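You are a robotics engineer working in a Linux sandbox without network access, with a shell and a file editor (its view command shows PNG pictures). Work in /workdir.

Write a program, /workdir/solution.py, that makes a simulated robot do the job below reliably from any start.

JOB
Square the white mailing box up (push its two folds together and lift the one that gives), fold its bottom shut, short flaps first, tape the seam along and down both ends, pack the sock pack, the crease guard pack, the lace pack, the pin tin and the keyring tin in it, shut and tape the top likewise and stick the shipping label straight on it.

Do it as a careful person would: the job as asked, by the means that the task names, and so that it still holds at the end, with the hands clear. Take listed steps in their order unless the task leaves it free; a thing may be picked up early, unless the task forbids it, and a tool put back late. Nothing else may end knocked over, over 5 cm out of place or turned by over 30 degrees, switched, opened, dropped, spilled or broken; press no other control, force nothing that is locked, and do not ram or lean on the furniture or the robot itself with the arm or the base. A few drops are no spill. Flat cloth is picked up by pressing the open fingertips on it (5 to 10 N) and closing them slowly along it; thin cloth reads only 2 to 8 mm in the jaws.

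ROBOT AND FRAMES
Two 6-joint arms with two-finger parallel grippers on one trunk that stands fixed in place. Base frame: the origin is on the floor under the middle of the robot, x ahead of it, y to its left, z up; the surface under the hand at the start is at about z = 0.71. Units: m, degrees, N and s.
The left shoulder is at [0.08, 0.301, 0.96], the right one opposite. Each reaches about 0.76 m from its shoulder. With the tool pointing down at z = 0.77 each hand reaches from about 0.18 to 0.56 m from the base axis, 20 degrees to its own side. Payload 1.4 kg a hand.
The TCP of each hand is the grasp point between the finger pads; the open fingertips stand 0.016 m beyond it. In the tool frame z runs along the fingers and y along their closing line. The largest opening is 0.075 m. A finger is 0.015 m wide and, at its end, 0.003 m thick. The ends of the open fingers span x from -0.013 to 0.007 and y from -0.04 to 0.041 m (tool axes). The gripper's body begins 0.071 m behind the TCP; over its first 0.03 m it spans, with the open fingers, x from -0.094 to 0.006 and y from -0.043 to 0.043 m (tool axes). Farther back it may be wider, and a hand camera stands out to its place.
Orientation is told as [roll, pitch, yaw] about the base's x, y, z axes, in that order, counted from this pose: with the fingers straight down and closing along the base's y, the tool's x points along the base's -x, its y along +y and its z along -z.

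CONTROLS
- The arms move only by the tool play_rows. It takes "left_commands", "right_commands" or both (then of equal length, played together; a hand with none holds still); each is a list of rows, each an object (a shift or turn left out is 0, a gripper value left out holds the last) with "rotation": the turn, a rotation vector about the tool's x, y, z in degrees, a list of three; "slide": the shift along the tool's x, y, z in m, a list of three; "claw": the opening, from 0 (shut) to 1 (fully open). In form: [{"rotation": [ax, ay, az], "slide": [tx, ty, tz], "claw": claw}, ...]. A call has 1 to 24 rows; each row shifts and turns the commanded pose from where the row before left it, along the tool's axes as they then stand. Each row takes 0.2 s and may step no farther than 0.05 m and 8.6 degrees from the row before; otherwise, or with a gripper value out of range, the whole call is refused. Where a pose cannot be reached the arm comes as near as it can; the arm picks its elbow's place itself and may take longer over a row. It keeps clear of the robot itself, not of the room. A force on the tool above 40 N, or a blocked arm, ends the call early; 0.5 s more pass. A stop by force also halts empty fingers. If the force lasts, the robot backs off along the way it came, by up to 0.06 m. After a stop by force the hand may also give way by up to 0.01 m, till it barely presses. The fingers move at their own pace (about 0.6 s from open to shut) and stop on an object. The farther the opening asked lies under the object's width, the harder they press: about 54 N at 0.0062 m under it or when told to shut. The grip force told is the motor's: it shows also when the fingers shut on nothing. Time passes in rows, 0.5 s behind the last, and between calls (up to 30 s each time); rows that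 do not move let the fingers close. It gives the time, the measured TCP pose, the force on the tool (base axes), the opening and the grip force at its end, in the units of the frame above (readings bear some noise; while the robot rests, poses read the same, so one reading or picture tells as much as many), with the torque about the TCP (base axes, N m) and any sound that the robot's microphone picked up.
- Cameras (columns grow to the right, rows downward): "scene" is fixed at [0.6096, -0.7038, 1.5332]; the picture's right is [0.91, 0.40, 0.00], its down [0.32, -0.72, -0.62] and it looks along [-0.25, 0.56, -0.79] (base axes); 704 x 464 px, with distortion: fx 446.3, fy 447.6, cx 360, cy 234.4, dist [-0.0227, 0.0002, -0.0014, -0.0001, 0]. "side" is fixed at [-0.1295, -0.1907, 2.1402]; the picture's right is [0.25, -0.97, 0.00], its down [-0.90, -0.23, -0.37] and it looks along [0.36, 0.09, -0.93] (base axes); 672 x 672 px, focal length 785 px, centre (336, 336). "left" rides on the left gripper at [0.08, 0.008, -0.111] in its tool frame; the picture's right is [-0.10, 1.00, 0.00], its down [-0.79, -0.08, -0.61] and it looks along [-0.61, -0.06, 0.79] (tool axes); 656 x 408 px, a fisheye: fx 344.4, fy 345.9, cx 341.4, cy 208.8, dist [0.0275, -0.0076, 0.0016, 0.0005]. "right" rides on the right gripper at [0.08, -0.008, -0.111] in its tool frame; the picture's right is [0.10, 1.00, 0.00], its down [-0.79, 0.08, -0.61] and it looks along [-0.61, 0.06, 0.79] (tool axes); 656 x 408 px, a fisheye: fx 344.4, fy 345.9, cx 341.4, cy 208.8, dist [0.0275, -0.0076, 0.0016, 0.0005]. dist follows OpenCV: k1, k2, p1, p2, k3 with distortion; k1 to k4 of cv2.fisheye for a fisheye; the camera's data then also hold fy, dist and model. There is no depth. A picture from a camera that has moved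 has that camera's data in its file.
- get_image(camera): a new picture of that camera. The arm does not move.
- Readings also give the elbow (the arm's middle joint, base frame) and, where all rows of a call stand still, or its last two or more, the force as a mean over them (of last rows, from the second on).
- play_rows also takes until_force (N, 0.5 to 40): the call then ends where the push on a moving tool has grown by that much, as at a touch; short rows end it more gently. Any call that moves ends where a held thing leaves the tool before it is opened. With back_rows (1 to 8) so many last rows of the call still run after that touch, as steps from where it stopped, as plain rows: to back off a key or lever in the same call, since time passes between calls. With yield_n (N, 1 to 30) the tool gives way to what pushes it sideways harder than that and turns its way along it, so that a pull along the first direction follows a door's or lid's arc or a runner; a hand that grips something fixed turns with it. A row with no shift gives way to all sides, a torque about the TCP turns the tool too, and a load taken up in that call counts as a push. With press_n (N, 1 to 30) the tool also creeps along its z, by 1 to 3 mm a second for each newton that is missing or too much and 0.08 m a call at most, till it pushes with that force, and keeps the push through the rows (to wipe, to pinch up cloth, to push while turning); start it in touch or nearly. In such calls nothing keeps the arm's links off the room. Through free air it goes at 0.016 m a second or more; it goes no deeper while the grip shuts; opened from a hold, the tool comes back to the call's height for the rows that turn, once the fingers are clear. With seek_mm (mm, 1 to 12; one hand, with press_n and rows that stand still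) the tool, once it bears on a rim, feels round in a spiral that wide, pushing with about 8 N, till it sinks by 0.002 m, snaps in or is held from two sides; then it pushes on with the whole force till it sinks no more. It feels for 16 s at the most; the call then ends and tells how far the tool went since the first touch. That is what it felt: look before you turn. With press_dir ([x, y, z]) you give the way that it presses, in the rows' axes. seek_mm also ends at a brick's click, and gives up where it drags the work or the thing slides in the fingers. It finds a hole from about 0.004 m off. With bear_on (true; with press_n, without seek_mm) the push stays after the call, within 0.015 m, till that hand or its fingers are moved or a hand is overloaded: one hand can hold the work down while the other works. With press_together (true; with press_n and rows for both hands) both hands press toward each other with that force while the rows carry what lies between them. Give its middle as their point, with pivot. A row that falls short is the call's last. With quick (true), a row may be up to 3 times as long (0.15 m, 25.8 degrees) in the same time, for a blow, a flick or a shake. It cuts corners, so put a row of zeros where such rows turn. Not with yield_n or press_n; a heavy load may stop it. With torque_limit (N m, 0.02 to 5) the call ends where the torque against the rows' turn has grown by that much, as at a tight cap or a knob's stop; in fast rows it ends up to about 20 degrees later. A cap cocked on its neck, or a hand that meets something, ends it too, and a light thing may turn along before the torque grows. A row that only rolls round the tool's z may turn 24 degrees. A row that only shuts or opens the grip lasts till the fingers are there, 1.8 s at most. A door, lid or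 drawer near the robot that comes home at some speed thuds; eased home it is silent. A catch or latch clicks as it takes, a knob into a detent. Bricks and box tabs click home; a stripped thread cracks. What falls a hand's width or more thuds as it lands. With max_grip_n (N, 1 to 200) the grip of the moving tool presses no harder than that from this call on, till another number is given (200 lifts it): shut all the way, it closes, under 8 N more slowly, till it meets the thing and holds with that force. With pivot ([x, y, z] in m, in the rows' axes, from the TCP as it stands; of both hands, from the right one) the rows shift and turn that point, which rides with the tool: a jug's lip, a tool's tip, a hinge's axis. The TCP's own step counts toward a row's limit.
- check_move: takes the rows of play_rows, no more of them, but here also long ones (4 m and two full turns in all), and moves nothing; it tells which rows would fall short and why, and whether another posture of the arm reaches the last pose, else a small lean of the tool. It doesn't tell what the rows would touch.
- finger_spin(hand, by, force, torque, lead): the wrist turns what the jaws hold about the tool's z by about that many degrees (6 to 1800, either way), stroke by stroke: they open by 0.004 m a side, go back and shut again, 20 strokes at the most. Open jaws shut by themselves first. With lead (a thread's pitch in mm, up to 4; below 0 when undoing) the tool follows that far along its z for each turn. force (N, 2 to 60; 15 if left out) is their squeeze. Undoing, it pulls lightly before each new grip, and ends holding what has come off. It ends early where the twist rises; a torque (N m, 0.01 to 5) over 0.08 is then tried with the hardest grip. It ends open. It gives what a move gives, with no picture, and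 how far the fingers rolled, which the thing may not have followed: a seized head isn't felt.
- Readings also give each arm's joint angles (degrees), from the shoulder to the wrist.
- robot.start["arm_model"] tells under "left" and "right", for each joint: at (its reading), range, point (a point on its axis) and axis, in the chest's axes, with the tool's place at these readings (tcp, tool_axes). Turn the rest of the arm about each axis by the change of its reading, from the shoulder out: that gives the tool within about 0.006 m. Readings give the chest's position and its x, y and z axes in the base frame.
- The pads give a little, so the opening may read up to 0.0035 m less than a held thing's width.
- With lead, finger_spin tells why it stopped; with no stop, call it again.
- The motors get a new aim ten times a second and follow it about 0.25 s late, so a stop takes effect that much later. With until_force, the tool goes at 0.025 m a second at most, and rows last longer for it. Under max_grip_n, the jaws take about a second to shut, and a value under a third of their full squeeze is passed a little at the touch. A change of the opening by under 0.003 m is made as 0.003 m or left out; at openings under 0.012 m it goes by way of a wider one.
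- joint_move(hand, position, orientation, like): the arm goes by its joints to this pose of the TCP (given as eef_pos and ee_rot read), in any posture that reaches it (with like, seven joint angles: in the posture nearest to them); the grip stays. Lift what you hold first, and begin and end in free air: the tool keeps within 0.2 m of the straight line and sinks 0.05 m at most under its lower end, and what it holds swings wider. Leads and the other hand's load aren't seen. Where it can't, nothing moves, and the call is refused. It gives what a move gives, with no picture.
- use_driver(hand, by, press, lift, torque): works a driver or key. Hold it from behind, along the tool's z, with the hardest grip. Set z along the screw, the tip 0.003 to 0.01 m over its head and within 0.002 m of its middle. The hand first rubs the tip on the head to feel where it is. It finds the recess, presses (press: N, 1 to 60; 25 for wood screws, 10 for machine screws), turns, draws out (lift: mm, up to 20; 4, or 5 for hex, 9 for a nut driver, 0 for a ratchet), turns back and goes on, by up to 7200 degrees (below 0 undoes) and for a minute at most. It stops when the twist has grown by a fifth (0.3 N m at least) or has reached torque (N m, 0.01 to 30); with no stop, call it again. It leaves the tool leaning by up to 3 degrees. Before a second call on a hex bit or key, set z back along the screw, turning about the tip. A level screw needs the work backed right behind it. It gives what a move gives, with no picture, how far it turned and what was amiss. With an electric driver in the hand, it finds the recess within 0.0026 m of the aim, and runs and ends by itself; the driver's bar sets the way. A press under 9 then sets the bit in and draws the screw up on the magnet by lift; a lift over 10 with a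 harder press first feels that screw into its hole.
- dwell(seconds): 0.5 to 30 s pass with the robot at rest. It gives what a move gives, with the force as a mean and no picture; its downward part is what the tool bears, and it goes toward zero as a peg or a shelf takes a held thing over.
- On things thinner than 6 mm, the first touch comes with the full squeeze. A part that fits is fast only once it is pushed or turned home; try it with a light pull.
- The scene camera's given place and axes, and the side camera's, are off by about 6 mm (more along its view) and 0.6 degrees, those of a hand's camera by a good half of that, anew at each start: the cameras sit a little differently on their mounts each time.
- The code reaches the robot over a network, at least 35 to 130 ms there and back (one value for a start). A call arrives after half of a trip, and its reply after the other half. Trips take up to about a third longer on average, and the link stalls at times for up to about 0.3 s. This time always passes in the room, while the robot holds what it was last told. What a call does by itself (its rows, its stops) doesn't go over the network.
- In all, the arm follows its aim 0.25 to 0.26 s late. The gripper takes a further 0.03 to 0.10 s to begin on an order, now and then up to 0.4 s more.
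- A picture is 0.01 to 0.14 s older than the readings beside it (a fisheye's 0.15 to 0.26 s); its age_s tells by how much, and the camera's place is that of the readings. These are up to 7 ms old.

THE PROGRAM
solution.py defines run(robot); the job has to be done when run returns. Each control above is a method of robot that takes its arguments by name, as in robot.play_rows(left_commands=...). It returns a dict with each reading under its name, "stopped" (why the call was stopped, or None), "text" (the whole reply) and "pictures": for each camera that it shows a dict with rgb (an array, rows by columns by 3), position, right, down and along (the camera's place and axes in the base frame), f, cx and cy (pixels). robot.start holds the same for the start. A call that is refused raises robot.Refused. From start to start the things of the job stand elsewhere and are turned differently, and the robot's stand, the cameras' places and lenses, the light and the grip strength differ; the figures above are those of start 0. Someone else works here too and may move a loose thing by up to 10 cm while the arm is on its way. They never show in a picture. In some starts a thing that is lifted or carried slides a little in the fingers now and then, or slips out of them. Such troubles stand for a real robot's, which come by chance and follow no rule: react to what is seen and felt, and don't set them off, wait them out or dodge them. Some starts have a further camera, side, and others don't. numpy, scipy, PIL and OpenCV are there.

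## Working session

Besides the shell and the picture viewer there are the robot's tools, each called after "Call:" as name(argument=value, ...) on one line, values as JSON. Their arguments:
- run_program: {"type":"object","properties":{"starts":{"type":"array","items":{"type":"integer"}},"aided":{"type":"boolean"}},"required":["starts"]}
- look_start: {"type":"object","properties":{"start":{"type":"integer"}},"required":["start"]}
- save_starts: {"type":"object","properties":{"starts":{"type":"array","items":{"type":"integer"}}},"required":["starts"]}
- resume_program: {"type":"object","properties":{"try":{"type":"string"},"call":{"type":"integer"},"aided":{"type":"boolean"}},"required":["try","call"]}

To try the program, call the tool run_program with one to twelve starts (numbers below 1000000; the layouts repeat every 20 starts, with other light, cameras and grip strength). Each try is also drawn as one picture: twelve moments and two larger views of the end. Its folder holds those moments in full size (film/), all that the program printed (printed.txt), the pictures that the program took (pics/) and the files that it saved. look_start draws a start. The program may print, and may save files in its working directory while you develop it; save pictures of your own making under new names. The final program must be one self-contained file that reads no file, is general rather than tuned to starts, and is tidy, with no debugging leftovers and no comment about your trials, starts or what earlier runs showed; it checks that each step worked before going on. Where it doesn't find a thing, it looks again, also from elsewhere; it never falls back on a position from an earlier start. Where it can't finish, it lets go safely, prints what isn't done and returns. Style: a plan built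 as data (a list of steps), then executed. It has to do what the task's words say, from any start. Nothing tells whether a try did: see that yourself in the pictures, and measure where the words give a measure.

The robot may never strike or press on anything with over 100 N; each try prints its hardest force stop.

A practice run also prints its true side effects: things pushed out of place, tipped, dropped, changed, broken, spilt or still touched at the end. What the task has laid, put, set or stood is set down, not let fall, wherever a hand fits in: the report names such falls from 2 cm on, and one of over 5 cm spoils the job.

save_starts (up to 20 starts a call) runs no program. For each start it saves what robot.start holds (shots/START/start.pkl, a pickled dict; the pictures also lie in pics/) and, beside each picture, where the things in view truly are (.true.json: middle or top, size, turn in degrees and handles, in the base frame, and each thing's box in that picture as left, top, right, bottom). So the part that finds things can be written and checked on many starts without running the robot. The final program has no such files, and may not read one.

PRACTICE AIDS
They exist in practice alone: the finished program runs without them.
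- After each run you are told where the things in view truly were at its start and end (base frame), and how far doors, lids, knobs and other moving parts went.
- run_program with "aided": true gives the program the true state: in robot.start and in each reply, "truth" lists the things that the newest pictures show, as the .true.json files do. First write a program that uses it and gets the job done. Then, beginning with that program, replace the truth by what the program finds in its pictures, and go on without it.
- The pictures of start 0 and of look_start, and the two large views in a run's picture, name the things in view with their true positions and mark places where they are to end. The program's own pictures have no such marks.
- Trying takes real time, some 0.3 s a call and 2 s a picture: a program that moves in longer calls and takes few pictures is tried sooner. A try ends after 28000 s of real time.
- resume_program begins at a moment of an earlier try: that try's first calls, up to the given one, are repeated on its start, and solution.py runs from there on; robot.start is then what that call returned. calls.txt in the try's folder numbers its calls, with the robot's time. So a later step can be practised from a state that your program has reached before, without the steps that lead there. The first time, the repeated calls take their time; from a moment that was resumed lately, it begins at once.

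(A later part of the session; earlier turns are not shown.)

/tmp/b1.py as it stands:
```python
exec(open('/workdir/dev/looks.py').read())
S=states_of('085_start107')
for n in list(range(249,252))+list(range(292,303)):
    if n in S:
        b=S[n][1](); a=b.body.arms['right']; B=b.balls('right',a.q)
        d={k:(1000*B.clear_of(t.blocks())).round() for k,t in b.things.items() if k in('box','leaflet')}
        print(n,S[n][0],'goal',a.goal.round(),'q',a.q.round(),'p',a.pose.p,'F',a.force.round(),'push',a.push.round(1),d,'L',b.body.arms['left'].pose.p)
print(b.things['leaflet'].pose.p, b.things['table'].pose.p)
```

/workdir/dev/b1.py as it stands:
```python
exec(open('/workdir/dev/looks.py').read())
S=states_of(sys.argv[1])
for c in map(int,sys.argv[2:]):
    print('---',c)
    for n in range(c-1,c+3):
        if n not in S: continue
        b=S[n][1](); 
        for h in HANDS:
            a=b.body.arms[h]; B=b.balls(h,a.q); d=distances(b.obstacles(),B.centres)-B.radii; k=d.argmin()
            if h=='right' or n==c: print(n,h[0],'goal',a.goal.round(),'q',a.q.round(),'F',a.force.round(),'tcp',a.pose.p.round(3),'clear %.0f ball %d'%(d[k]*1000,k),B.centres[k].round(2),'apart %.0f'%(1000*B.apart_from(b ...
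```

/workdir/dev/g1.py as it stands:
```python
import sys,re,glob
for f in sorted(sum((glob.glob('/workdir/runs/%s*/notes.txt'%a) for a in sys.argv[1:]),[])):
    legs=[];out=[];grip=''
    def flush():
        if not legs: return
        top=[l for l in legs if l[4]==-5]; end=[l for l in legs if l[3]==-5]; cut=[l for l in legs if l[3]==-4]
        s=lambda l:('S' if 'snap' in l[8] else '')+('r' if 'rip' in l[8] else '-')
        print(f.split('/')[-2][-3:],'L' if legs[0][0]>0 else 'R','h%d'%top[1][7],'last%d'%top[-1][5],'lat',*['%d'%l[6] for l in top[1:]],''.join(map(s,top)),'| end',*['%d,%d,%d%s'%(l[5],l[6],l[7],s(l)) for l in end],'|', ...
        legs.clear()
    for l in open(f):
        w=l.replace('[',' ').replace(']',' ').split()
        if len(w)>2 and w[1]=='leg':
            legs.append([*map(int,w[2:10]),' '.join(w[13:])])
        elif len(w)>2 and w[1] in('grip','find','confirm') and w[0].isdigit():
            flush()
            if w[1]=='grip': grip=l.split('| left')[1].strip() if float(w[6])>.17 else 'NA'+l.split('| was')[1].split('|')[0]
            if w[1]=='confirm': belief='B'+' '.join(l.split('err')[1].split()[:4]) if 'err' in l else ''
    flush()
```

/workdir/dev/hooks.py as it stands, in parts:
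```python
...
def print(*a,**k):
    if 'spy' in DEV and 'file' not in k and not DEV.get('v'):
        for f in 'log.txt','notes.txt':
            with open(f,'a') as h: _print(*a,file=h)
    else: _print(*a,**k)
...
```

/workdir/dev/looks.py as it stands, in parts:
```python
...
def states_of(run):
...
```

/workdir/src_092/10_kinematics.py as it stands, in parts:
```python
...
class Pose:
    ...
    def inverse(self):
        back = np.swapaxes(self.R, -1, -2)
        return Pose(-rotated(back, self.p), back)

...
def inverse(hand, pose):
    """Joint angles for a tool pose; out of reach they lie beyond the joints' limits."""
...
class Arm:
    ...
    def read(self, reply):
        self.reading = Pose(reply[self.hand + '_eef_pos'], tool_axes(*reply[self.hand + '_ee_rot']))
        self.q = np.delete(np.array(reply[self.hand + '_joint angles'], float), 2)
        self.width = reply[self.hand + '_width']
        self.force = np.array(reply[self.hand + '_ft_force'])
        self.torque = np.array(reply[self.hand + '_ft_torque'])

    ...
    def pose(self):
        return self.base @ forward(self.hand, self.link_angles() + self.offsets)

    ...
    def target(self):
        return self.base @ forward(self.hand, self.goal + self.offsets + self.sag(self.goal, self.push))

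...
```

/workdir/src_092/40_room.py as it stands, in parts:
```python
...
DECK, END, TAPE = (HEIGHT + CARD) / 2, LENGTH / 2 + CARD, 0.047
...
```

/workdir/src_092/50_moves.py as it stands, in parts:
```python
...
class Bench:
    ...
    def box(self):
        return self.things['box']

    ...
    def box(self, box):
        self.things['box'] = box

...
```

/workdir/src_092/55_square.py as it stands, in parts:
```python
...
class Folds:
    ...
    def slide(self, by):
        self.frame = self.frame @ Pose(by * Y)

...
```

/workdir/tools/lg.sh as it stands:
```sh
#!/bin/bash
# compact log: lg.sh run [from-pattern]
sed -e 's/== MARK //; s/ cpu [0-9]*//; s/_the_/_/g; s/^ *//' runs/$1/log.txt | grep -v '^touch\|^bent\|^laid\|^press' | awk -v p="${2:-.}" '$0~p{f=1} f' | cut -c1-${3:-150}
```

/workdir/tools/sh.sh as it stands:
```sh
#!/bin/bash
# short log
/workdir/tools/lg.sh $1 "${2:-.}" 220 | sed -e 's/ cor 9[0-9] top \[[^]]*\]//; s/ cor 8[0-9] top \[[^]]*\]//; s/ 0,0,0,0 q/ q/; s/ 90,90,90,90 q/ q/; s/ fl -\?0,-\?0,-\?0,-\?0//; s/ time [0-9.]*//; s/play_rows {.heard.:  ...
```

```bash
cd /workdir; export MALLOC_TRIM_THRESHOLD_=500000000 MALLOC_MMAP_THRESHOLD_=500000000; timeout 500 python3 dev/g1.py 092 2>&1 | cut -c1-230
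```

```text
201 L h12 last109 lat -2 1 1 -1 r-rrr | end 140,-2,-21r 139,2,-37r 139,2,-52r | --S- | 2 2 1 p -0.1 s -0.1 y -0.99 B0 0 1 0.1
201 R h10 last101 lat -3 1 1 -1 1 0 rrrrrrr | end 133,-2,-16r 133,-6,-27r 132,2,-45r | --S- | -2 -1 -2 p -0.3 s 0.3 y 1.00 B-0 -2 1 -0.0
201 L h12 last101 lat 1 4 1 3 r-rrr | end 140,-7,-19r 138,4,-36r 139,1,-53Sr | Sr | -1 -1 3 p 2.1 s -0.9 y -0.99 B1 -1 0 0.2
201 R h11 last95 lat 2 2 1 0 2 0 rrrrrrr | end 136,-2,-22r 135,-1,-40- 136,-1,-57Sr | Sr | -1 -0 -4 p 0.0 s 0.2 y 0.99 B-0 2 0 -0.5
202 L h12 last103 lat 6 3 0 -2 rrrrr | end 138,-2,-20r 137,2,-32r 137,0,-48r | -S- | 1 0 -0 p -0.0 s -0.6 y -0.99 B-0 -1 1 0.4
202 R h19 last110 lat -3 -1 -1 0 0 0 r---S-rr | end 142,-4,-6r 143,3,-26r 143,3,-37r | --S- | 1 -1 -3 p -1.0 s 0.4 y 0.99 B-0 -1 1 -1.1
202 R h16 last102 lat -2 0 0 1 2 2 rrrrrrr | end 136,-4,-11r 136,2,-28r 136,2,-45r | --S- | NA -3 -3 -3 p -0.5 s 0.5  B-2 -2 1 -0.1
202 L h12 last100 lat 8 6 1 -2 --rrr | end 137,-2,-20r 134,3,-35r 135,2,-52r | -S- | -3 -3 1 p 1.3 s -0.4 y -0.99 B-1 -2 0 0.3
202 R h14 last106 lat -1 0 0 2 4 1 rrrrrrr | end 137,-1,-17r 137,-1,-33r 137,2,-51r | --S- | 0 -1 -1 p -1.4 s 0.1 y 0.99 B-2 -3 0 0.2
204 L h14 last104 lat 6 3 2 -2 r---Sr | end 137,-3,-15- 135,4,-27r 136,2,-42- | r-S- | NA 1 -0 5 p 1.3 s -0.6  B-0 0 -0 0.8
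204 L h14 last109 lat 3 1 0 0 rrrrr | end 138,0,-15r 137,3,-29r 137,1,-43- | r-S- | 0 -0 -1 p -0.5 s -0.2 y -0.99 B-0 -1 -1 0.5
204 R h10 last102 lat -3 0 1 1 -1 -1 rrrrrrr | end 136,-4,-9r 135,2,-32r 136,1,-48r | --S- | -1 2 -6 p -1.5 s 0.2 y 0.99 B-0 -2 -1 0.3
204 L h13 last107 lat 6 2 -2 -1 rrrr- | end 132,-2,-6r 132,-3,-22- 131,-1,-39r | --S- | -4 -2 1 p 2.1 s -0.0 y -0.99 B-1 1 -0 0.3
204 R h7 last101 lat -1 0 1 4 3 0 -rrrrrr | end 134,-7,-14r 132,0,-35r 134,-1,-50r | -Sr | -6 2 -4 p -2.5 s 0.7 y 0.99 B-2 0 -1 0.7
207 L h17 last106 lat 4 4 4 1 rrrrr | end 128,1,-4- 128,-4,-20r 127,-2,-35r | -S- | -1 -11 -5 p 0.2 s -1.2 y -0.98 B-3 0 2 -0.0
207 R h13 last98 lat 5 6 2 1 0 -1 rrrrrrr | end 137,8,-27r 137,-2,-35- 137,0,-51- | r-S- | 3 -2 5 p 0.2 s -0.3 y 1.00 B-4 1 2 0.2
207 L h9 last98 lat 6 5 4 2 r-rrr | end 134,2,-28r 132,4,-43- 130,6,-55r | Sr | -2 -6 -3 p 2.1 s -0.5 y -1.00 B-4 0 5 0.1
207 R h10 last98 lat 3 3 -1 0 2 1 rrrrrrr | end 140,7,-34r 135,-1,-38- 135,-2,-52- | -Sr | 1 -2 4 p -0.0 s 0.0 y 0.99 B-5 -0 5 0.3
208 L h10 last103 lat 2 3 2 0 r---- | end 134,-1,-20r 132,0,-33r 132,-1,-50r | -S- | -2 -1 3 p 0.3 s -0.4 y -1.00 B-0 1 1 -0.0
208 L h13 last99 lat 6 5 2 -1 rrrrr | end 133,1,-19r 133,1,-33r 133,-1,-49r | -S- | -1 -1 2 p 1.5 s -0.3 y -0.99 B0 1 -1 0.1
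208 R h13 last108 lat -1 -1 -2 -1 1 0 r--SrSrrr | end 142,-5,-12r 142,4,-33r 143,3,-49r | -S- | -4 2 -3 p -0.7 s 0.1 y 0.99 B1 4 -1 -1.4
208 R h12 last104 lat 0 1 1 0 -1 0 -rrrrrr | end 138,-5,-13r 138,2,-32r 138,2,-48r | -S- | -1 1 -2 p -1.5 s -0.4 y 1.00 B-2 2 -1 -0.1
208 L h13 last103 lat 6 6 1 -2 rrrrr | end 133,0,-15r 132,-2,-31r 132,-2,-47r | --S- | -3 -1 -1 p 0.5 s 0.0 y -1.00 B-1 2 -2 0.3
208 R h11 last102 lat 1 1 1 2 2 0 rrrrrrr | end 135,-3,-14r 135,0,-33r 135,0,-50Sr | Sr | -5 -0 -2 p -1.6 s 0.5 y 0.99 B1 3 -2 -0.2
210 L h13 last108 lat 1 0 0 -1 rrrrr | end 136,0,-12r 135,-1,-27r 135,0,-41- | r-S- | -0 -3 -3 p 0.8 s -0.5 y -0.99 B-2 1 1 0.2
210 R h9 last100 lat 2 2 2 -1 1 0 rrrrrrr | end 137,2,-24r 137,1,-39r 137,0,-56r | --S- | -4 0 1 p -1.1 s 0.4 y 0.99 B-3 1 1 0.1
210 L h15 last101 lat 3 4 3 1 rrrrr | end 136,0,-15r 136,2,-30r 136,2,-48r | --S- | -1 -3 -2 p 0.2 s -0.6 y -0.99 B-2 1 0 -0.1
210 R h12 last98 lat 3 2 4 3 2 0 rrrrrrr | end 136,2,-20r 136,1,-36r 136,-1,-54r | --S- | -3 -4 -1 p -0.6 s -0.7 y 0.99 B-2 3 -0 -0.0
213 L h12 last104 lat 1 1 0 1 rrrrr | end 136,3,-18r 135,-2,-30r 135,-2,-47r | --S- | -0 -1 -2 p 0.9 s -0.3 y -1.00 B-1 2 2 0.1
213 R h9 last98 lat 2 1 2 2 1 1 rrrrrrr | end 136,5,-27r 135,1,-39r 135,0,-57r | --S- | -3 -2 2 p -1.4 s -0.4 y 0.99 B-3 1 1 0.0
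213 L h11 last104 lat 2 0 1 0 rrrrr | end 133,3,-18r 132,-3,-30r 132,-2,-48r | --S- | -1 -2 -2 p 1.7 s -0.5 y -1.00 B-3 2 1 0.0
213 R h10 last94 lat 2 2 3 3 2 0 rrrrrrr | end 137,6,-28r 137,0,-39- 137,0,-56- | -Sr | -3 -2 2 p -0.7 s 0.4 y 0.99 B-2 5 1 0.3
214 L h13 last102 lat 3 5 3 0 r-rrr | end 137,0,-25r 136,2,-39- 136,1,-53r | -S- | 0 -1 -2 p -0.2 s -0.3 y -1.00 B-1 0 0 0.4
214 R h12 last105 lat -2 0 -1 -1 1 1 rrrrrrr | end 137,-3,-12r 136,2,-29r 136,2,-47r | --S- | -1 -2 -1 p -0.9 s -0.4 y 0.99 B-0 -1 0 0.1
214 L h13 last108 lat 2 2 0 0 rrrrr | end 136,0,-16r 135,0,-30r 135,0,-45r | --S- | -1 -1 0 p 0.6 s -0.2 y -0.99 B1 -0 1 0.3
214 R h12 last107 lat -1 -2 -1 -1 2 -3 r-Srrrrr | end 141,-4,-18r 140,5,-35r 141,4,-50r | --S- | 0 -0 -0 p -0.7 s 0.8 y 0.99 B-1 2 1 -0.0
214 R h12 last96 lat 0 1 1 3 4 4 ------- | end 136,-4,-20- 136,3,-43- 136,2,-55- | ---- | -2 -2 -0 p -0.4 s 0.0 y 0.99 B-2 1 1 -0.2
214 R h8 last109 lat -3 -2 -2 -2 2 1 rrrrrrr | end 133,3,-21r 131,1,-35r 132,-4,-48r | --S- | -8 -3 -0 p 0.4 s 0.2 y 0.99 B-2 1 1 0.4
216 L h14 last105 lat 6 1 -1 0 rrrrr | end 135,4,-14r 134,3,-29r 134,-2,-44- | --S- | -1 -2 -1 p 0.6 s -0.2 y -0.99 B0 2 -0 0.6
216 R h13 last113 lat -5 -4 -3 -1 -2 -1 r---S-rr | end 138,-2,-6r 137,2,-24r 137,1,-38r | --S- | -0 -0 -4 p -0.4 s 0.2 y 0.99 B-0 -2 -0 0.5
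216 R h18 last114 lat -4 -3 -1 0 0 -1 rr--Srrr | end 146,-7,-4- 146,5,-24r 148,4,-43- | -rS- | 1 -1 -3 p -1.2 s -0.7 y 0.99 B-0 3 -0 1.0
216 R h11 last107 lat -3 -2 1 1 -2 -1 rrrrrrr | end 137,-3,-13- 137,0,-32r 137,2,-48- | -S- | 0 -0 -3 p -0.7 s -0.3 y 0.99 B-2 1 -0 0.0
216 L h9 last103 lat 5 3 -1 -3 rrrrr | end 127,4,-16r 126,0,-34- 126,-2,-50- | -S- | -8 -2 -0 p 1.2 s -0.7 y -1.00 B-0 2 0 0.3
216 R h10 last115 lat -4 -3 -2 0 1 0 r---Srrr | end 140,2,-14r 139,5,-29- 139,3,-44- | r-S- | -2 -0 -2 p -0.3 s 0.2 y 0.99 B-0 1 -0 -0.1
216 R h13 last111 lat -6 -2 -2 1 0 0 rrrrrrr | end 142,-4,-11r 141,6,-31r 142,5,-47- | r-S- | 1 -0 -3 p -0.5 s 0.3 y 0.99 B-0 0 0 0.2
216 L h14 last104 lat 6 4 0 -2 rrrrr | end 132,5,-15r 131,0,-32r 131,-1,-47- | -S- | -1 -2 -1 p 1.7 s -0.1 y -0.99 B-1 3 1 0.8
```

```bash
cd /workdir; cat > dev/g7.py <<'E'
import sys,glob
for f in sorted(sum((glob.glob('/workdir/runs/%s*/notes.txt'%a) for a in sys.argv[1:]),[])):
    legs=[]
    def flush():
        if not legs: return
        s=lambda l:('S' if 'snap' in l[-1] else '')+('r' if 'rip' in l[-1] else '-')
        bad='S' in ''.join(map(s,legs[:9 if legs[0][1]>0 else 11]))
        print(f.split('/')[-2][-3:],'L' if legs[0][1]>0 else 'R','c%d'%legs[0][0],'BAD' if bad else '   ',*['%d,%d,%d%s'%(l[6]-l[1],l[7],l[8],s(l)) for l in legs[:7]])
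        legs.clear()
    for l in open(f):
        w=l.replace('[',' ').replace(']',' ').split()
        if len(w)>2 and w[1]=='leg': legs.append([int(w[0]),*map(int,w[2:10]),' '.join(w[13:])])
        elif len(w)>2 and w[1] in('grip','find','confirm') and w[0].isdigit(): flush()
    flush()
E
python3 dev/g7.py 092 089 | sort -k2,2 -s | awk '$2=="R" || /BAD/' | cut -c1-130
```

```text
184 L c879 BAD 0,-2,27- 1,2,15- -1,2,14r -3,3,13r -1,-2,13r 2,-4,13- 34,-7,-10-
184 L c926 BAD 0,-2,25- 0,2,13S- -1,0,14r -3,4,14r -2,0,13r -1,-3,14r 4,-5,13-
204 L c239 BAD 0,2,23- 0,1,12- -6,2,14r -9,6,14- -8,3,14- -8,2,14- -8,-2,14Sr
180 R c309     3,6,20- 0,3,10- -2,-3,11r -3,-1,11r -3,-1,11r -5,1,11r -7,1,11r
180 R c814     -1,-2,26- 3,1,11- -2,-3,13r -3,1,12r -1,1,12r -2,1,13r -1,-1,13r
184 R c322 BAD -5,-1,30- -1,2,13- -1,-2,13r -2,-3,12- -2,-2,12- -1,-3,12Sr -1,-2,13r
184 R c372     3,1,25- 5,4,10- 2,-2,11r 2,-3,11r 0,0,10r 0,0,11r -2,1,11r
186 R c338     1,2,25- 2,4,12- 0,0,13r -3,0,13r -3,1,14r -2,1,13r -5,0,13r
186 R c962     0,2,21- 0,3,10- -5,-2,12r -5,0,11r -6,1,11r -6,1,12r -9,2,12r
187 R c342     3,8,18- -1,3,17- -8,0,18- -12,9,18- -14,11,17- -16,13,17- -19,15,17-
187 R c392     1,4,23- -5,-1,22- -6,-1,22- -10,11,22- -13,10,22- -14,8,22- -14,7,22-
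187 R c438 BAD 0,-5,28- -3,-7,27- -6,-6,29r -9,14,28r -16,12,27- -19,11,27- -18,7,28Sr
187 R c489 BAD -3,-1,30- -10,-4,30- -11,-5,30r -16,16,29r -20,14,29- -24,14,29- -25,13,29-
190 R c337     1,-1,26- 2,3,11- -2,-1,13r -6,3,13r -7,2,13r -6,2,13r -10,-1,13r
191 R c423     3,1,24- 3,-1,13- 1,-3,14r 1,-2,14r 3,-2,14r 4,-1,14r 2,1,14r
191 R c962     -3,-1,26- 0,3,11- 0,-5,11r 1,-4,10r 0,-2,10r 0,-2,11r 0,1,10r
193 R c337     0,3,24- 2,5,11- -1,1,12r -3,1,12r -3,0,13r -4,0,12r -7,1,12r
198 R c314     0,2,21- -2,3,11- -4,-2,12r -6,-2,12r -5,-1,13r -3,-1,12r -6,0,12r
198 R c935     5,6,19- 4,1,10- 1,-2,11r -3,1,11r -2,1,11r -4,2,11r -8,1,11r
201 R c322     0,3,24- 1,5,11- -3,-1,10r -5,-3,10r -5,1,10r -6,1,9r -9,-1,9r
201 R c850     0,5,17- -2,1,9- -7,-2,12r -9,2,11r -9,2,11r -11,1,12r -11,0,11r
202 R c329 BAD -3,-1,30- -1,1,17- -4,-5,18r -1,-3,19- 1,-1,18- 2,-1,18- -1,0,19S-
202 R c409     4,7,18- 0,0,14- -3,-4,15r -3,-2,16r -2,0,15r -2,0,16r -6,1,16r
202 R c962     1,-4,25- 3,-2,13- 1,-5,13r 0,-1,14r 0,0,13r 1,0,13r -2,2,13r
204 R c471     1,4,23- 2,6,10- -2,-2,11r -3,-3,10r -5,0,11r -6,1,10r -8,1,11r
204 R c1050     2,5,19- 3,1,7r 0,-2,8- -2,-1,7r -5,0,8r -4,1,8r -7,4,8r
207 R c411     0,2,20- -1,0,12- -2,0,12r -8,5,13r -12,6,12r -12,2,12r -14,1,12r
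207 R c1022     1,-3,26- 3,1,11- -3,3,10r -6,3,10r -6,3,9r -5,-1,9r -10,0,9r
208 R c463 BAD -2,-6,31- 2,0,15- 0,-2,12r 0,-1,13- 0,-1,13- 2,-2,14Sr 0,-1,13Sr
208 R c517     2,5,22- 4,3,11r -1,-4,11- -2,0,12r -3,1,11r -4,1,11r -7,0,12r
208 R c1034     3,2,19- 1,-1,11- -1,-4,12r -2,1,11r -5,1,11r -3,1,11r -5,2,11r
210 R c364     0,-1,24- 2,3,8- -2,0,9r -4,2,9r -7,2,9r -9,2,9r -11,-1,10r
210 R c884     2,6,18- -1,0,11- -4,-3,13r -5,3,12r -6,2,13r -9,4,12r -12,3,13r
213 R c342     5,4,17- 4,2,9- 2,0,10r -3,2,9r -6,1,9r -8,2,9r -11,2,9r
213 R c896     3,3,18- 1,4,8- -5,-1,10r -6,2,10r -8,2,9r -11,3,9r -14,3,10r
214 R c347     3,2,25- 3,3,11- 1,0,12r -1,-2,12r -2,0,12r 0,-1,13r -1,-1,13r
214 R c945 BAD -2,-3,30- 0,6,12- -3,1,12r -1,-1,12- -1,-2,12Sr -2,-1,12r -2,-1,12r
214 R c1002     4,6,16- 0,3,10- -4,-2,11- -4,0,12- -6,1,12- -5,1,13- -9,3,12-
214 R c1058     -1,-4,26- 4,3,9- 3,-1,8r 1,-3,8r 1,-2,8r 2,-2,8r 2,-2,8r
216 R c337 BAD -3,2,29- -1,3,15- 0,-3,13r -1,-5,13- 1,-4,13- 4,-3,13- 2,-1,14S-
216 R c392 BAD -3,1,28- -4,0,17- -4,-6,17r -1,-4,18r 0,-3,18- 2,-1,18- -1,0,19Sr
216 R c444     4,6,17- 1,1,11- 0,-3,12r -3,-3,11r -2,-2,11r -3,1,11r -5,1,13r
216 R c989 BAD -1,-3,26- 3,0,11- 3,-5,11r 4,-4,10- 4,-3,11- 6,-2,11- 6,0,11Sr
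216 R c1043     -1,4,23- 0,4,13- -3,-6,14r 3,-6,13r 2,-2,14r 2,-2,13r 1,1,15r
```

```bash
cd /workdir; export MALLOC_TRIM_THRESHOLD_=500000000 MALLOC_MMAP_THRESHOLD_=500000000; sed -n '148,285p' src/10_kinematics.py; cat > dev/b6.py <<'E'
exec(open('/workdir/dev/looks.py').read())
S=states_of(sys.argv[1]); h=sys.argv[2]; np.set_printoptions(precision=1,floatmode='fixed')
for c in map(int,sys.argv[3:]):
  print('--',c)
  for n in range(c-6,c+5):
    if n not in S: continue
    b=S[n][1](); a=b.body.arms[h]; ins=b.box.pose.inverse()
    print(n,'miss',a.goal-a.q,'trim',a.trim,'sl',a.slide.round().astype(int),'off',((ins(a.pose(a.contact))-ins(a.target(a.contact)))*1000).round().astype(int),'z %.0f'%((ins(a.pose(a.contact))[2]-DECK)*1000),'F',(ins.R@a.force).round().astype(int))
E
python3 dev/b6.py 092_start216 right 337 444
```

```text
# ---------------------------------------------------------------- the arms

JOINT_LOW = vec(-148, -88, 28, -87, 3, -117)
JOINT_HIGH = vec(173, 118, 174, 87, 177, 117)
JOINT_PACE = vec(5, 4, 4, 7, 7, 7)
JOINT_LAG = vec(0, 0, 0, 1.2, 1.2, 1.2)
STIFFNESS = np.radians(vec(80, 80, 80, 10, 10, 10))
DEAD_BAND = vec(0.3, 0.92, 0.8, 0.62, 0.7, 0.55)
MOST_TRIM = vec(2, 2, 2, 6, 6, 6)
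FLEX = vec(0.03, 0.05, 0.03, 0.47, 0.7, 0.5)
BACKLASH = vec(0.16, 0.05, 0.02, 0.02, 0.08, 0.05)
TIP = vec(-0.003, 0, 0.016)
FLANGE_TO_TCP = vec(0.1663, 0, -0.044)
FLANGE_TO_TOOL = np.array([[0, 0, 1.0], [0, 1, 0], [-1, 0, 0]])


def shoulder(hand):
    return vec(0.06, 0.3 * SIDE[hand], 0.96)


def chain(hand, q):
    """The tool's pose, and a point on each joint's axis and that axis."""
    s = SIDE[hand]
    q = np.moveaxis(q, -1, 0)
    base = rz(-s * q[0])
    upper = base @ ry(q[1])
    fore = base @ ry(q[1] + q[2] - 90)
    wrist = base @ ry(q[1] + q[2] + q[3] - 90)
    neck = wrist @ rz(s * (q[4] - 90))
    flange = neck @ rx(-s * q[5])
    links = shoulder(hand), 0.02 * base[..., 0], 0.264 * upper[..., 2], fore @ vec(0.245, 0, 0.06), 0.074 * wrist[..., 0], 0 * Z
    points = np.cumsum(np.swapaxes(triple(*links), -1, -2), axis=-2)
    axes = triple(-s * Z, base[..., 1], base[..., 1], base[..., 1], s * wrist[..., 2], -s * neck[..., 0])
    return Pose(points[..., 5, :] + flange @ FLANGE_TO_TCP, flange @ FLANGE_TO_TOOL), points, np.swapaxes(axes, -1, -2)


def forward(hand, q):
    return chain(hand, q)[0]


def inverse(hand, pose):
    """Joint angles for a tool pose; out of reach they lie beyond the joints' limits."""
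    s = SIDE[hand]
    flange = pose.R @ FLANGE_TO_TOOL.T
    centre = pose.p - flange @ FLANGE_TO_TCP - shoulder(hand)
    yaw = heading(centre)
    M = rz(-yaw) @ flange
    swing = np.degrees(np.arcsin(np.clip(M[..., 1, 0], -1, 1)))
    pitch = wrap(angle_of(M[..., 0, 0], -M[..., 2, 0]) - 60) + 60
    out = np.hypot(centre[..., 0], centre[..., 1]) - 0.02 - 0.074 * cos(pitch)
    up = centre[..., 2] + 0.074 * sin(pitch)
    upper, fore = 0.264, np.hypot(0.245, 0.06)
    c = (out ** 2 + up ** 2 - upper ** 2 - fore ** 2) / (2 * upper * fore)
    bend = np.degrees(np.arccos(np.clip(c, -1, 1)) - np.arccosh(np.maximum(c, 1)))
    lean = angle_of(up, out) - angle_of(upper + fore * cos(bend), fore * sin(bend))
    elbow = bend + angle_of(0.245, 0.06)
    return triple(-s * yaw, lean, elbow, pitch - lean - elbow + 90, 90 + s * swing, -s * angle_of(M[..., 1, 1], -M[..., 1, 2]))


def joint_margin(q):
    return np.minimum(q - JOINT_LOW, JOINT_HIGH - q).min(axis=-1)


def joint_torques(hand, q, forces):
    """Torques of forces (base axes) at points (tool axes) about the six joints."""
    tool, points, axes = chain(hand, q)
    return sum((dot(cross(tool(at)[..., None, :] - points, force), axes) for at, force in forces), np.zeros(6))


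def own_weight_torques(hand, q):
    tool, points, axes = chain(hand, q)
    centres = np.vstack([(points[1:4] + points[2:5]) / 2, points[4] + 0.04 * tool.R[:, 2], tool((-0.029, 0, -0.09))])
    weights = np.triu(np.ones((6, 6)))[:, 1:] * vec(11.8, 9.8, 3.9, 3.4, 5.9)
    levers = weights @ centres - weights.sum(axis=1)[:, None] * points
    return np.sum(cross(levers, -Z) * axes, axis=1)


class Arm:
    """What is known of one arm: its calibration, its readings, its last command and its load.

    A state of the arm is six joint angles and the force with which its point of contact pushes."""

    def __init__(self, hand, reply):
        self.hand = hand
        self.offsets = np.zeros(6)
        self.base = Pose()
        self.mount = None
        self.carried = []
        self.contact, self.push = TIP, np.zeros(3)
        self.trim = np.zeros(6)
        self.slide = np.zeros(6)
        self.read(reply)
        self.aim = self.reading
        self.goal = self.q

    def read(self, reply):
        self.reading = Pose(reply[self.hand + '_eef_pos'], tool_axes(*reply[self.hand + '_ee_rot']))
        self.q = np.delete(np.array(reply[self.hand + '_joint angles'], float), 2)
        self.width = reply[self.hand + '_width']
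        self.force = np.array(reply[self.hand + '_ft_force'])
        self.torque = np.array(reply[self.hand + '_ft_torque'])

    @property
    def state(self):
        return np.r_[self.goal, self.push]

    def load(self, q, push):
        """Joint torques from what the hand carries and from the force with which it pushes."""
        return joint_torques(self.hand, q, self.carried + [(self.contact, -push)])

    def sag(self, q, push):
        return FLEX * (own_weight_torques(self.hand, q) + self.load(q, push))

    def link_angles(self):
        return self.q + self.sag(self.q, self.push) - BACKLASH * self.slide

    @property
    def pose(self):
        return self.base @ forward(self.hand, self.link_angles() + self.offsets)

    @property
    def target(self):
        return self.base @ forward(self.hand, self.goal + self.offsets + self.sag(self.goal, self.push))

    @property
    def miss(self):
        """How far the point of contact is from where it was sent."""
        return self.pose(self.contact) - self.target(self.contact)

    def roughly(self, poses):
        return inverse(self.hand, self.base.inverse() @ poses) - self.offsets

    def solve(self, pose, push=np.zeros(3)):
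        """The state that puts the tool at a pose while it pushes with this force."""
        q = self.roughly(pose)
        return np.r_[q - self.sag(q, push), push]
-- 337
331 miss [35.3  4.9 -3.2 -4.1 36.6 10.7] trim [0.0 0.0 0.0 0.0 0.0 0.0] sl [ 1  1  1 -1  1  1] off [-93   4  33] z 70 F [ 1 -2 -3]
332 miss [-0.3  0.5 -0.4 -0.9  0.0  0.0] trim [0.0 0.0 0.0 0.0 0.0 0.0] sl [ 1  1  1 -1  1  1] off [-3  8 -4] z 33 F [-1 -1 -2]
333 miss [-0.3  0.4 -0.4 -0.9  0.0  0.0] trim [-0.1  0.3 -0.1 -0.8  0.0  0.0] sl [-1  1 -1 -1  1  1] off [-1 10 -5] z 32 F [-1  1 -2]
334 miss [-0.3  0.2 -0.4 -0.0 -0.6 -0.2] trim [-0.3  0.5 -0.5 -0.8 -0.1 -0.0] sl [-1  1 -1 -1 -1 -1] off [ 0  2 -3] z 34 F [-2  2 -6]
335 miss [-0.1  0.1 -0.4 -0.0 -0.2 -0.2] trim [-0.3  0.5 -0.8 -0.8 -0.2 -0.2] sl [-1  1 -1 -1 -1 -1] off [ 0  2 -3] z 34 F [-2  2 -5]
336 miss [-0.1  0.0 -0.3 -0.0  0.0  0.2] trim [-0.3  0.5 -1.1 -0.8 -0.2 -0.1] sl [-1  1 -1 -1 -1  1] off [-1  3 -4] z 33 F [-2  2 -6]
337 miss [ 0.0 -0.9  4.4 -3.2  0.7  0.1] trim [-0.3  0.5 -1.1 -0.8 -0.2 -0.1] sl [-1 -1  1 -1 -1  1] off [ 3  2 18] z 39 F [-1  2 -6]
338 miss [-0.1  0.0  3.2 -2.5  0.6  0.0] trim [-0.3  0.5 -1.1 -0.8 -0.2 -0.1] sl [-1 -1  1 -1 -1  1] off [ 4  3 18] z 30 F [ 2 -2  0]
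339 miss [-1.8  0.5  1.7 -2.1 -1.2 -0.4] trim [-0.3  0.5 -1.1 -0.8 -0.2 -0.1] sl [-1  0  1 -1 -1 -1] off [6 9 9] z 21 F [ 2 -1 -1]
340 miss [-6.1 -2.7  1.9  0.9 -4.8 -2.1] trim [-0.3  0.5 -1.1 -0.8 -0.2 -0.1] sl [-1 -1  1  1 -1 -1] off [28  4  0] z 13 F [1 1 2]
341 miss [-7.0 -2.7  1.7  1.6 -5.9 -2.2] trim [-0.3  0.5 -1.1 -0.8 -0.2 -0.1] sl [-1 -1  1  1 -1 -1] off [28 -2  0] z 13 F [ 3 -3  2]
-- 444
438 miss [-0.3  1.3 -0.7 -0.8  0.1 -0.0] trim [0.0 0.0 0.0 0.0 0.0 0.0] sl [ 1 -1  1 -1 -1 -1] off [ 2  9 -1] z 64 F [-1 -1 -3]
439 miss [-0.3  1.3 -0.7 -0.7  0.2 -0.0] trim [0.0 0.0 0.0 0.0 0.0 0.0] sl [ 1 -1  1 -1 -1 -1] off [ 2  8 -1] z 64 F [-1 -2 -2]
440 miss [-0.3  1.3 -0.7 -0.7  0.2 -0.0] trim [0.0 0.0 0.0 0.0 0.0 0.0] sl [ 1 -1  1 -1 -1 -1] off [ 2  8 -1] z 64 F [-1 -1 -1]
441 miss [33.1  7.8 -6.6 -2.7 33.9  8.6] trim [0.0 0.0 0.0 0.0 0.0 0.0] sl [ 1  1  1  1  1 -1] off [-86  11  28] z 64 F [-2 -1 -2]
442 miss [-0.3  0.1  0.1 -0.3  0.1  0.1] trim [0.0 0.0 0.0 0.0 0.0 0.0] sl [ 1  1  1  1  1 -1] off [1 3 1] z 38 F [-1 -1 -3]
443 miss [-0.3  0.1  0.1 -0.3 -0.1  0.1] trim [-0.1  0.0  0.0 -0.1  0.0  0.0] sl [-1  1  1 -1  1 -1] off [2 4 0] z 37 F [-1  0 -3]
444 miss [-0.1 -0.8  4.1 -3.5 -0.1  0.1] trim [-0.1  0.0  0.0 -0.1  0.0  0.0] sl [-1 -1  1 -1  1 -1] off [ 1  3 15] z 37 F [ 0  0 -3]
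445 miss [-0.7  0.9  1.9 -3.5 -1.0 -0.2] trim [-0.1  0.0  0.0 -0.1  0.0  0.0] sl [-1  0  1 -1  0 -1] off [-4 10  6] z 18 F [ 1 -3 -1]
446 miss [-2.2  0.9  1.0 -1.9 -2.2 -0.2] trim [-0.1  0.0  0.0 -0.1  0.0  0.0] sl [-1  1  1 -1 -1 -1] off [3 8 5] z 17 F [ 1  0 -1]
447 miss [-6.3 -2.4  1.7  0.8 -5.1 -2.1] trim [-0.1  0.0  0.0 -0.1  0.0  0.0] sl [-1 -1  1  1 -1 -1] off [28  4 -1] z 11 F [0 2 2]
448 miss [-7.0 -1.4  0.4  1.8 -5.8 -2.9] trim [-0.1  0.0  0.0 -0.1  0.0  0.0] sl [-1 -1  1  1 -1 -1] off [30  3  0] z 11 F [ 3 -2  1]
```

```bash
cd /workdir; tools/sh.sh 092_start202 tape_the_right_half_of_the_bottom | head -14 | cut -c1-330; echo; tools/sh.sh 092_start216 tape_the_right_half_of_the_top | head -20; echo;  tools/sh.sh 092_start214 tip_the | head -14; echo; grep -a "^10[5-9][0-9] \(grip\|meet\)" runs/092_start208/notes.txt | cut -c1-170; echo; tools/sh.sh 092_start207 | head -24;  tools/sh.sh 092_start207 fold_the_short_top | head -16
```

```text
1059 meet [ 0.416 -0.03   0.988 79.481 48.081 93.616] 0.321
1067 grip #78 right 3 q 0.20 w 431 moved 3 mm 2 deg | was -5 1 -1 p -1.9 s -0.3 | left -2 1 -1 p 0.1 s -0.3 y 0.98
1074 gripped left 0.0574
1078 meet [  0.38    0.148   0.965 114.223  51.549 104.008] 0.4655
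1084 grip #79 right 3 q 0.26 w 328 moved 2 mm 0 deg | was -2 1 -1 p 0.4 s -0.4 | left -1 1 1 p 0.4 s -0.4 y 1.00
1092 gripped left 0.0499
1096 meet [  0.354  -0.043   1.002  -2.579 -39.186  69.385] 0.7898

find_things_on_table#0 c0
survey
draw_flat_box_to_work_spot#0 c33
find #2 box 0.398 -0.154 0.719 yaw 97.7 cor 177 top [1.  0.1 0. ] 0,0,0,0 q 0.36 w 608 err -3 2 2 -0.1 cor -1
draw_flat_box_to_work_spot#1 c48
find #4 box 0.396 -0.153 0.719 yaw 98.6 cor 179 top [1.  0.1 0. ] 0,0,0,0 q 0.34 w 612 err -3 2 2 -0.4 cor 1
square_box_up#0 c64
square the box up: the folds did not give
find #6 box 0.389 -0.155 0.773 yaw 94.4 cor 132 top [1.  0.1 0. ] 0,0,0,0 q 0.30 w 481 err -3 -1 -1 -0.1 cor -2 fl 0,0,0,-1
square_box_up#1 c99
find #8 box 0.382 -0.097 0.801 yaw 93.7 0,0,0,0 q 0.30 w 515 err -3 1 3 -0.1 cor 0 fl -1,-0,-0,-1
turn_box_bottom_up#0 c127
find #10 box 0.396 -0.041 0.848 yaw 90.5 0,0,0,-2 q 0.30 w 595 err -4 2 2 -0.1 cor 0 fl -0,0,-0,-2
fold_short_bottom_flaps#0 c145
find #12 box 0.395 -0.041 0.848 yaw 90.4 90,90,0,-4 q 0.33 w 599 err -5 1 2 0.2 cor -1 fl -2,-1,2,-2
fold_long_bottom_flaps#0 c197
find #14 box 0.399 -0.044 0.848 yaw 81.1 92,92,52,52 q 0.20 w 543 err -2 -1 1 -0.2 cor 0 fl 1,1,-1,1
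set_box_on_work_spot#0 c226
find #16 box 0.401 -0.045 0.848 yaw 91.1 92,90,52,52 q 0.22 w 575 err -2 0 2 -0.2 cor 0 fl 1,-1,-1,1
take_tape_gun_in_left_hand#0 c247
tape_left_half_of_bottom_seam#0 c284
!! 286 553.0 play_rows {'stopped in row 18 (right hand)': 'the arm was blocked; the commanded pose is now the measured one'} stopped in row 18 (right hand): the arm was blocked; the commanded pose is now the measured one
find #22 box 0.399 -0.044 0.848 yaw 92.2 q 0.37 w 275 err -4 1 2 0.2 cor -0 fl -1,-1,-0,-0
tape ??????99999999999999999999650000000000000000000000000000000000
```

```bash
cd /workdir; cat tools/lg.sh; tools/sh.sh 092_start202 right_half_of_the_bottom | head -3; f(){ tools/sh.sh $1 | sed -n "/$2/,\$p" | head -$3 | cut -c1-${4:-200}; echo; }; f 092_start202 right_half_of_bottom 14 330; f 092_start216 right_half_of_top 18; f 092_start214 tip_box 12; f 092_start207 fold_short_top 16; grep -a -c blocked runs/092_*/log.txt
```

```text
#!/bin/bash
# compact log: lg.sh run [from-pattern]
sed -e 's/== MARK //; s/ cpu [0-9]*//; s/_the_/_/g; s/^ *//' runs/$1/log.txt | grep -v '^touch\|^bent\|^laid\|^press' | awk -v p="${2:-.}" '$0~p{f=1} f' | cut -c1-${3:-150}
tape_right_half_of_bottom_seam#0 c310
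tape the right half of the bottom seam: the tape has not taken all the way
find #23 box 0.360 0.002 0.847 yaw 89.3 q 0.37 w 284 err -1 -2 1 0.1 cor 0 fl -1,-0,-0,-0
tape 999999599999999999999999999996000000000000069?????????????????
tape_right_half_of_bottom_seam#1 c365
!! 379 758.5 play_rows {'right hand out of reach, approached as far as the arm can': "row 12 (row 12: the arm can't take that pose from this posture; short by 0.013 m and 2.0 degrees)"
tape the right half of the bottom seam: a move was cut short (right hand out of reach, approached as far as the arm can: row 12 (row 12: the arm can't take that pose from this posture; short by 0.013 m and 2.0 degrees))
find #26 box 0.358 0.006 0.847 yaw 89.1 q 0.33 w 255 err -2 -2 1 -0.2 cor 1 fl -1,-0,-0,-0
tape 99999999999999999999999999997000000000000289??????????????????
tape_right_half_of_bottom_seam#2 c390
find #29 box 0.362 0.009 0.847 yaw 90.3 q 0.38 w 282 err -1 -1 1 0.1 cor 0 fl -1,-0,-0,-0
tape 99999979999999999999999999999999999999999?????????????????????
put_tape_gun_back#0 c436
tape_whole_bottom_seam#0 c482

tape_right_half_of_top_seam#0 c968
!! 995 1881.8 'snap, rip'
tape the right half of the top seam: the tape has not taken all the way
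find #72 box 0.358 0.003 0.762 yaw 90.0 90,90,90,90 q 0.31 w 242 err -0 0 0 0.2 cor 0
tape 00099979999999999999999999900000000000009999999999999999??????
tape_right_half_of_top_seam#1 c1024
find #75 box 0.359 0.004 0.762 yaw 90.2 90,90,90,90 q 0.32 w 232 err 1 1 -0 0.2 cor 0
tape 00099969999999999999999999999999999999999999??????????????????
put_tape_gun_back#0 c1069
tape_whole_top_seam#0 c1118
find #79 box 0.357 0.006 0.763 yaw 91.0 90,90,90,90 q 0.27 w 424 err -1 3 1 0.9 cor -1
tape 00099959999999999999999999999999999999999999999999999999999999
take_tape_gun_in_left_hand#0 c1123
tape_left_half_of_top_seam#0 c1159
find #85 box 0.358 0.003 0.763 yaw 90.6 90,90,90,90 q 0.37 w 189 err -1 -0 1 0.7 cor -1
tape ??????99999999999999999999999999999999999999999999999999999999
put_tape_gun_back#0 c1204
!! 1233 2322.6 play_rows {'stopped in row 3 (right hand)': 'the arm was blocked; the commanded pose is now the measured one'} stopped in row 3 (right hand): the arm was blocked; the commanded pose is 

tip_box_on_its_side#0 c433
find #31 box 0.347 -0.004 0.800 yaw 89.7 q 0.36 w 380 err -1 -2 1 0.3 cor 1
turn_box_top_up#0 c452
find #33 box 0.427 -0.000 0.800 yaw 89.4 0,0,0,0 q 0.38 w 580 err 0 -0 2 0.1 cor 0 fl -0,0,-2,0
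find #34 box 0.426 -0.000 0.800 yaw 89.4 0,0,0,0 q 0.40 w 598 err -0 0 2 0.1 cor 0 fl -0,0,-1,0
turn_box_top_up#1 c476
find #36 box 0.352 0.000 0.763 yaw 88.3 0,0,0,0 q 0.33 w 533 err 1 0 1 -0.6 cor 0 fl -0,0,-1,0
pack_sock_pack#0 c497
find #39 sock pack 0.389 -0.013 0.735 yaw -89.2 q 0.39 w 107 err -0 -2 -1 -0.2
pack_crease_guard_pack#0 c528
find #42 crease guard pack 0.317 -0.017 0.733 yaw -90.9 q 0.31 w 104 err -1 -1 0 0.1
pack_lace_pack#0 c567

fold_short_top_flaps#0 c698
find #53 box 0.390 -0.039 0.766 yaw 86.0 90,62,2,-2 q 0.30 w 485 err -8 0 4 0.1 cor -0 fl -2,-2,1,-2 BAD
tuck_far_flap_over_short_ones#0 c735
confirm #54 box shift 5 19/409 belief err -8 0 4 0.1 cor -0 fl -2,-2,1,-2 BAD
tuck the far flap over the short ones: the box is not where it was
find #55 box 0.392 -0.039 0.766 yaw 85.8 92,64,4,-2 q 0.31 w 502 err -7 0 3 -0.0 cor 0 fl 0,-0,3,-2
tuck_far_flap_over_short_ones#1 c752
find #57 box 0.396 -0.038 0.766 yaw 87.1 90,78,0,26 q 0.29 w 436 err -2 1 4 0.2 cor -0 fl -1,-2,-1,-0
fold_long_top_flaps#0 c775
find #59 box 0.371 -0.032 0.765 yaw 88.9 92,88,18,54 q 0.36 w 476 err -2 1 3 0.1 cor -0 fl 1,-0,0,1
set_box_on_work_spot#0 c808
find #61 box 0.384 -0.042 0.767 yaw 85.1 82,88,18,54 q 0.30 w 507 err -4 -0 5 0.3 cor -0 fl -9,-0,-0,0
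fold_long_top_flaps#1 c831
find #63 box 0.379 -0.044 0.768 yaw 83.0 92,82,52,54 q 0.34 w 504 err -4 0 5 0.0 cor -1 fl 1,-7,1,1
take_tape_gun_in_left_hand#0 c856
tape_left_half_of_top_seam#0 c896

runs/092_start201/log.txt:0
runs/092_start202/log.txt:0
runs/092_start204/log.txt:0
runs/092_start207/log.txt:1
runs/092_start208/log.txt:1
runs/092_start210/log.txt:0
runs/092_start212/log.txt:0
runs/092_start213/log.txt:0
runs/092_start214/log.txt:0
runs/092_start216/log.txt:1
```

```bash
cd /workdir; export MALLOC_TRIM_THRESHOLD_=500000000 MALLOC_MMAP_THRESHOLD_=500000000; grep -a -B3 -A2 blocked runs/092_start208/notes.txt | cut -c1-170; grep -a -B2 -A2 blocked runs/092_start216/notes.txt | cut -c1-170; grep -a -B2 -A2 blocked runs/092_start207/notes.txt | cut -c1-170; python3 dev/b1.py 092_start216 1233 | cut -c1-200;  python3 dev/b1.py 092_start207 286| cut -c1-200; python3 dev/b1.py 092_start202 379 | cut -c1-200; cat src/52_sight.py
```

```text
254 grip #17 left 0 q 0.32 w 300 moved 12 mm 3 deg | was -1 -4 9 p -2.6 s -1.5 | left -4 -4 -1 p 0.0 s -1.5 y -0.95
    grip #17 left 0 q 0.32 w 300 moved 12 mm 3 deg | was -1 -4 9 p -2.6 s -1.5 | left -4 -4 -1 p 0.0 s -1.5 y -0.95
264 gripped right 0.0218
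  !! 277 571.4 play_rows {'stopped in row 3 (right hand)': 'the arm was blocked; the commanded pose is now the measured one'} stopped in row 3 (right hand): the arm was b
282 viewpoint right [ -0.1   -0.05   0.   -25.15 -19.71 -16.6 ] 2.966
285 locate 134 134
    grip #86 left 0 q 0.30 w 306 moved 5 mm 1 deg | was 0 -2 -1 p 1.8 s -0.3 | left -4 -2 -1 p 0.7 s -0.3 y -0.95
1220 gripped right 0.0218
  !! 1233 2322.6 play_rows {'stopped in row 3 (right hand)': 'the arm was blocked; the commanded pose is now the measured one'} stopped in row 3 (right hand): the arm was
1238 viewpoint right [  0.05  -0.24   0.   -77.93   1.19  -4.66] 2.979
1241 locate 124 124
== MARK tape_the_left_half_of_the_bottom_seam#0 call 284 time 543.0 cpu 103
285 viewpoint right [   0.17    0.21    0.02 -174.3   -23.57  -16.58] 2.889
  !! 286 553.0 play_rows {'stopped in row 18 (right hand)': 'the arm was blocked; the commanded pose is now the measured one'} stopped in row 18 (right hand): the arm was
289 viewpoint right [   0.32    0.06    0.   -169.32  -19.31  -21.37] 2.991
293 grip #20 left 0 q 0.26 w 446 moved 5 mm 1 deg | was 3 -11 -3 p 0.8 s -1.2 | left -1 -11 -5 p 0.2 s -1.2 y -0.98
--- 1233
1232 r goal [ -6.  40. 114.  43.  91.  -3.] q [ -6.  38. 114.  44.  90.  -3.] F [ 1. -2.  1.] tcp [ 0.306 -0.335  0.759] clear 19 ball 34 [ 0.38 -0.31  0.76] apart 552 tape gun
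1233 l goal [-32.  -2. 103.  72.  87. -48.] q [-32.  -2. 104.  72.  87. -48.] F [ 3. -0.  1.] tcp [0.267 0.451 0.987] clear 64 ball 33 [0.29 0.44 1.23] apart 554 None
1233 r goal [ -6.  40. 114.  43.  91.  -3.] q [ -6.  38. 114.  44.  90.  -3.] F [-2. -2.  9.] tcp [ 0.306 -0.334  0.756] clear -3 ball 1 [ 0.31 -0.32  0.74] apart 553 None
1234 r goal [ -6.  40. 114.  43.  91.  -3.] q [ -6.  38. 114.  44.  90.  -3.] F [-2.  0.  3.] tcp [ 0.306 -0.334  0.755] clear -4 ball 1 [ 0.31 -0.32  0.74] apart 553 None
1235 r goal [ -6.  40. 114.  43.  91.  -3.] q [ -6.  38. 114.  44.  90.  -3.] F [-1. -1.  1.] tcp [ 0.306 -0.334  0.755] clear -4 ball 1 [ 0.31 -0.32  0.74] apart 553 None
--- 286
285 r goal [-33.  -3. 104.  71.  86. -50.] q [-33.  -3. 105.  70.  86. -49.] F [-1.  2. -2.] tcp [ 0.267 -0.447  0.984] clear 64 ball 33 [ 0.29 -0.44  1.23] apart 352 None
286 l goal [-2. -7. 87. 51. 49. 32.] q [-3. -7. 87. 50. 48. 32.] F [-3. -2. -7.] tcp [0.397 0.187 1.17 ] clear 16 ball 40 [ 0.41 -0.01  0.99] apart 82 tape gun
286 r goal [ 50. -14.  88.  28.  82. -91.] q [-33.  -3. 105.  70.  86. -50.] F [-1.  2. -2.] tcp [ 0.266 -0.449  0.983] clear 64 ball 33 [ 0.29 -0.44  1.23] apart 352 None
287 r goal [ 50. -14.  88.  28.  82. -91.] q [ 50. -15.  90.  28.  82. -91.] F [-0. -0. -1.] tcp [ 0.355 -0.006  1.254] clear 64 ball 33 [ 0.19 -0.17  1.33] apart 81 None
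288 r goal [ 50. -14.  88.  28.  82. -91.] q [ 50. -15.  90.  28.  82. -91.] F [-1.  1. -1.] tcp [ 0.355 -0.006  1.254] clear 64 ball 33 [ 0.19 -0.17  1.33] apart 87 None
--- 379
378 r goal [ -6. -27. 113.  36.  53.  41.] q [ -6. -28. 113.  36.  52.  41.] F [ 2. -1. -2.] tcp [ 0.349 -0.21   1.149] clear 59 ball 40 [ 0.35 -0.03  0.98] apart 67 tape gun
379 l goal [  50.   -6.  127.   42.   92. -104.] q [  50.   -6.  127.   43.   92. -104.] F [ 0. -1. 13.] tcp [0.298 0.101 0.915] clear -2 ball 0 [0.29 0.1  0.9 ] apart 170 None
379 r goal [ -4. -39. 105.  35.  73.  46.] q [ -6. -28. 113.  36.  52.  41.] F [ 1. -1. -2.] tcp [ 0.348 -0.209  1.149] clear 59 ball 40 [ 0.35 -0.03  0.98] apart 67 tape gun
380 r goal [ -4. -39. 105.  35.  73.  46.] q [ 17. -56. 103.  33.  76.  38.] F [ 1. -0. -8.] tcp [ 0.192 -0.19   1.332] clear 64 ball 45 [-0.01 -0.32  1.32] apart 90 tape gun
381 r goal [ -4. -39. 105.  35.  73.  46.] q [ 18. -56. 102.  33.  78.  38.] F [ 0. -1. -7.] tcp [ 0.196 -0.192  1.331] clear 64 ball 45 [-0.01 -0.32  1.32] apart 94 tape gun


# ---------------------------------------------------------------- looking at things

def viewpoint(bench, hand, points, azimuth, elevation, others):
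    """A free pose from which the hand's camera sees most of the points, from about this direction."""
    arm, lens, blocks = bench.body.arms[hand], bench.body.lenses[hand], bench.obstacles()
    centre = (points.min(axis=0) + points.max(axis=0)) / 2
    distance = 0.14 + 1.2 * np.linalg.norm(points - centre, axis=1).max()

    def cameras(rows):
        around, above, farther, roll, across, down = np.moveaxis(rows, -1, 0)
        back = rz(azimuth + around) @ ry(-elevation - above)
        return Pose(centre + times(distance + farther, back[..., 0]), back @ ry(-90) @ rz(roll) @ ry(across) @ rx(down))

    def score(rows):
        camera = cameras(rows[:, None])
        q = arm.roughly(camera[:, 0] @ arm.mount.inverse())
        balls = bench.balls(hand, q, 0.075)
        room = np.min([joint_margin(q) / 8, balls.clear_of(blocks) / 0.045, balls.apart_from(others) / 0.06], axis=0)
        seen = sample(lens.free, lens.pixels(camera.inverse()(points))).mean(axis=1)
        return 2 * np.minimum(room, 1) + seen - np.abs(rows[:, :3]) @ vec(0.004, 0.006, 1.5) - np.abs(q - arm.goal).max(axis=1) / 1000

    high = vec(50, 25, 0.08, 180, 35, 25)
    best, quality = search(score, -high, high, count=200)
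    note('viewpoint', hand, best.round(2), quality, verbose=1) #DEV
    if quality < 1:
        raise Failed(f'the {hand} hand finds no place to look from')
    return cameras(best) @ arm.mount.inverse()


def look_over(bench, points, directions, held=None):
    """Bring hands to where they see the points from their directions (azimuth, elevation), and take pictures."""
    points, targets = points[::1 + len(points) // 60], {}
    standing = {hand: bench.balls(hand) for hand in HANDS}
    for hand, direction in directions.items():
        other = OTHER[hand]
        others = bench.idle(other) if other in directions and other not in targets else standing[other]
        targets[hand] = viewpoint(bench, hand, points, *direction, others)
        standing[hand] = bench.balls(hand, bench.body.arms[hand].roughly(targets[hand]))
    bench.travel(targets, claw=0.075, rest=3)
    return glance(bench, directions, held)


def glance(bench, cameras=HANDS, held=None):
    """Pictures in which the arms and their loads hide things, but for the held thing that is looked at."""
    arms = [arm_balls(arm, arm.goal, arm.width) if bench.holder(held) == hand else bench.balls(hand) for hand, arm in bench.body.arms.items()]
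    return [Sight(bench.body.look(name), arms) for name in cameras]
```

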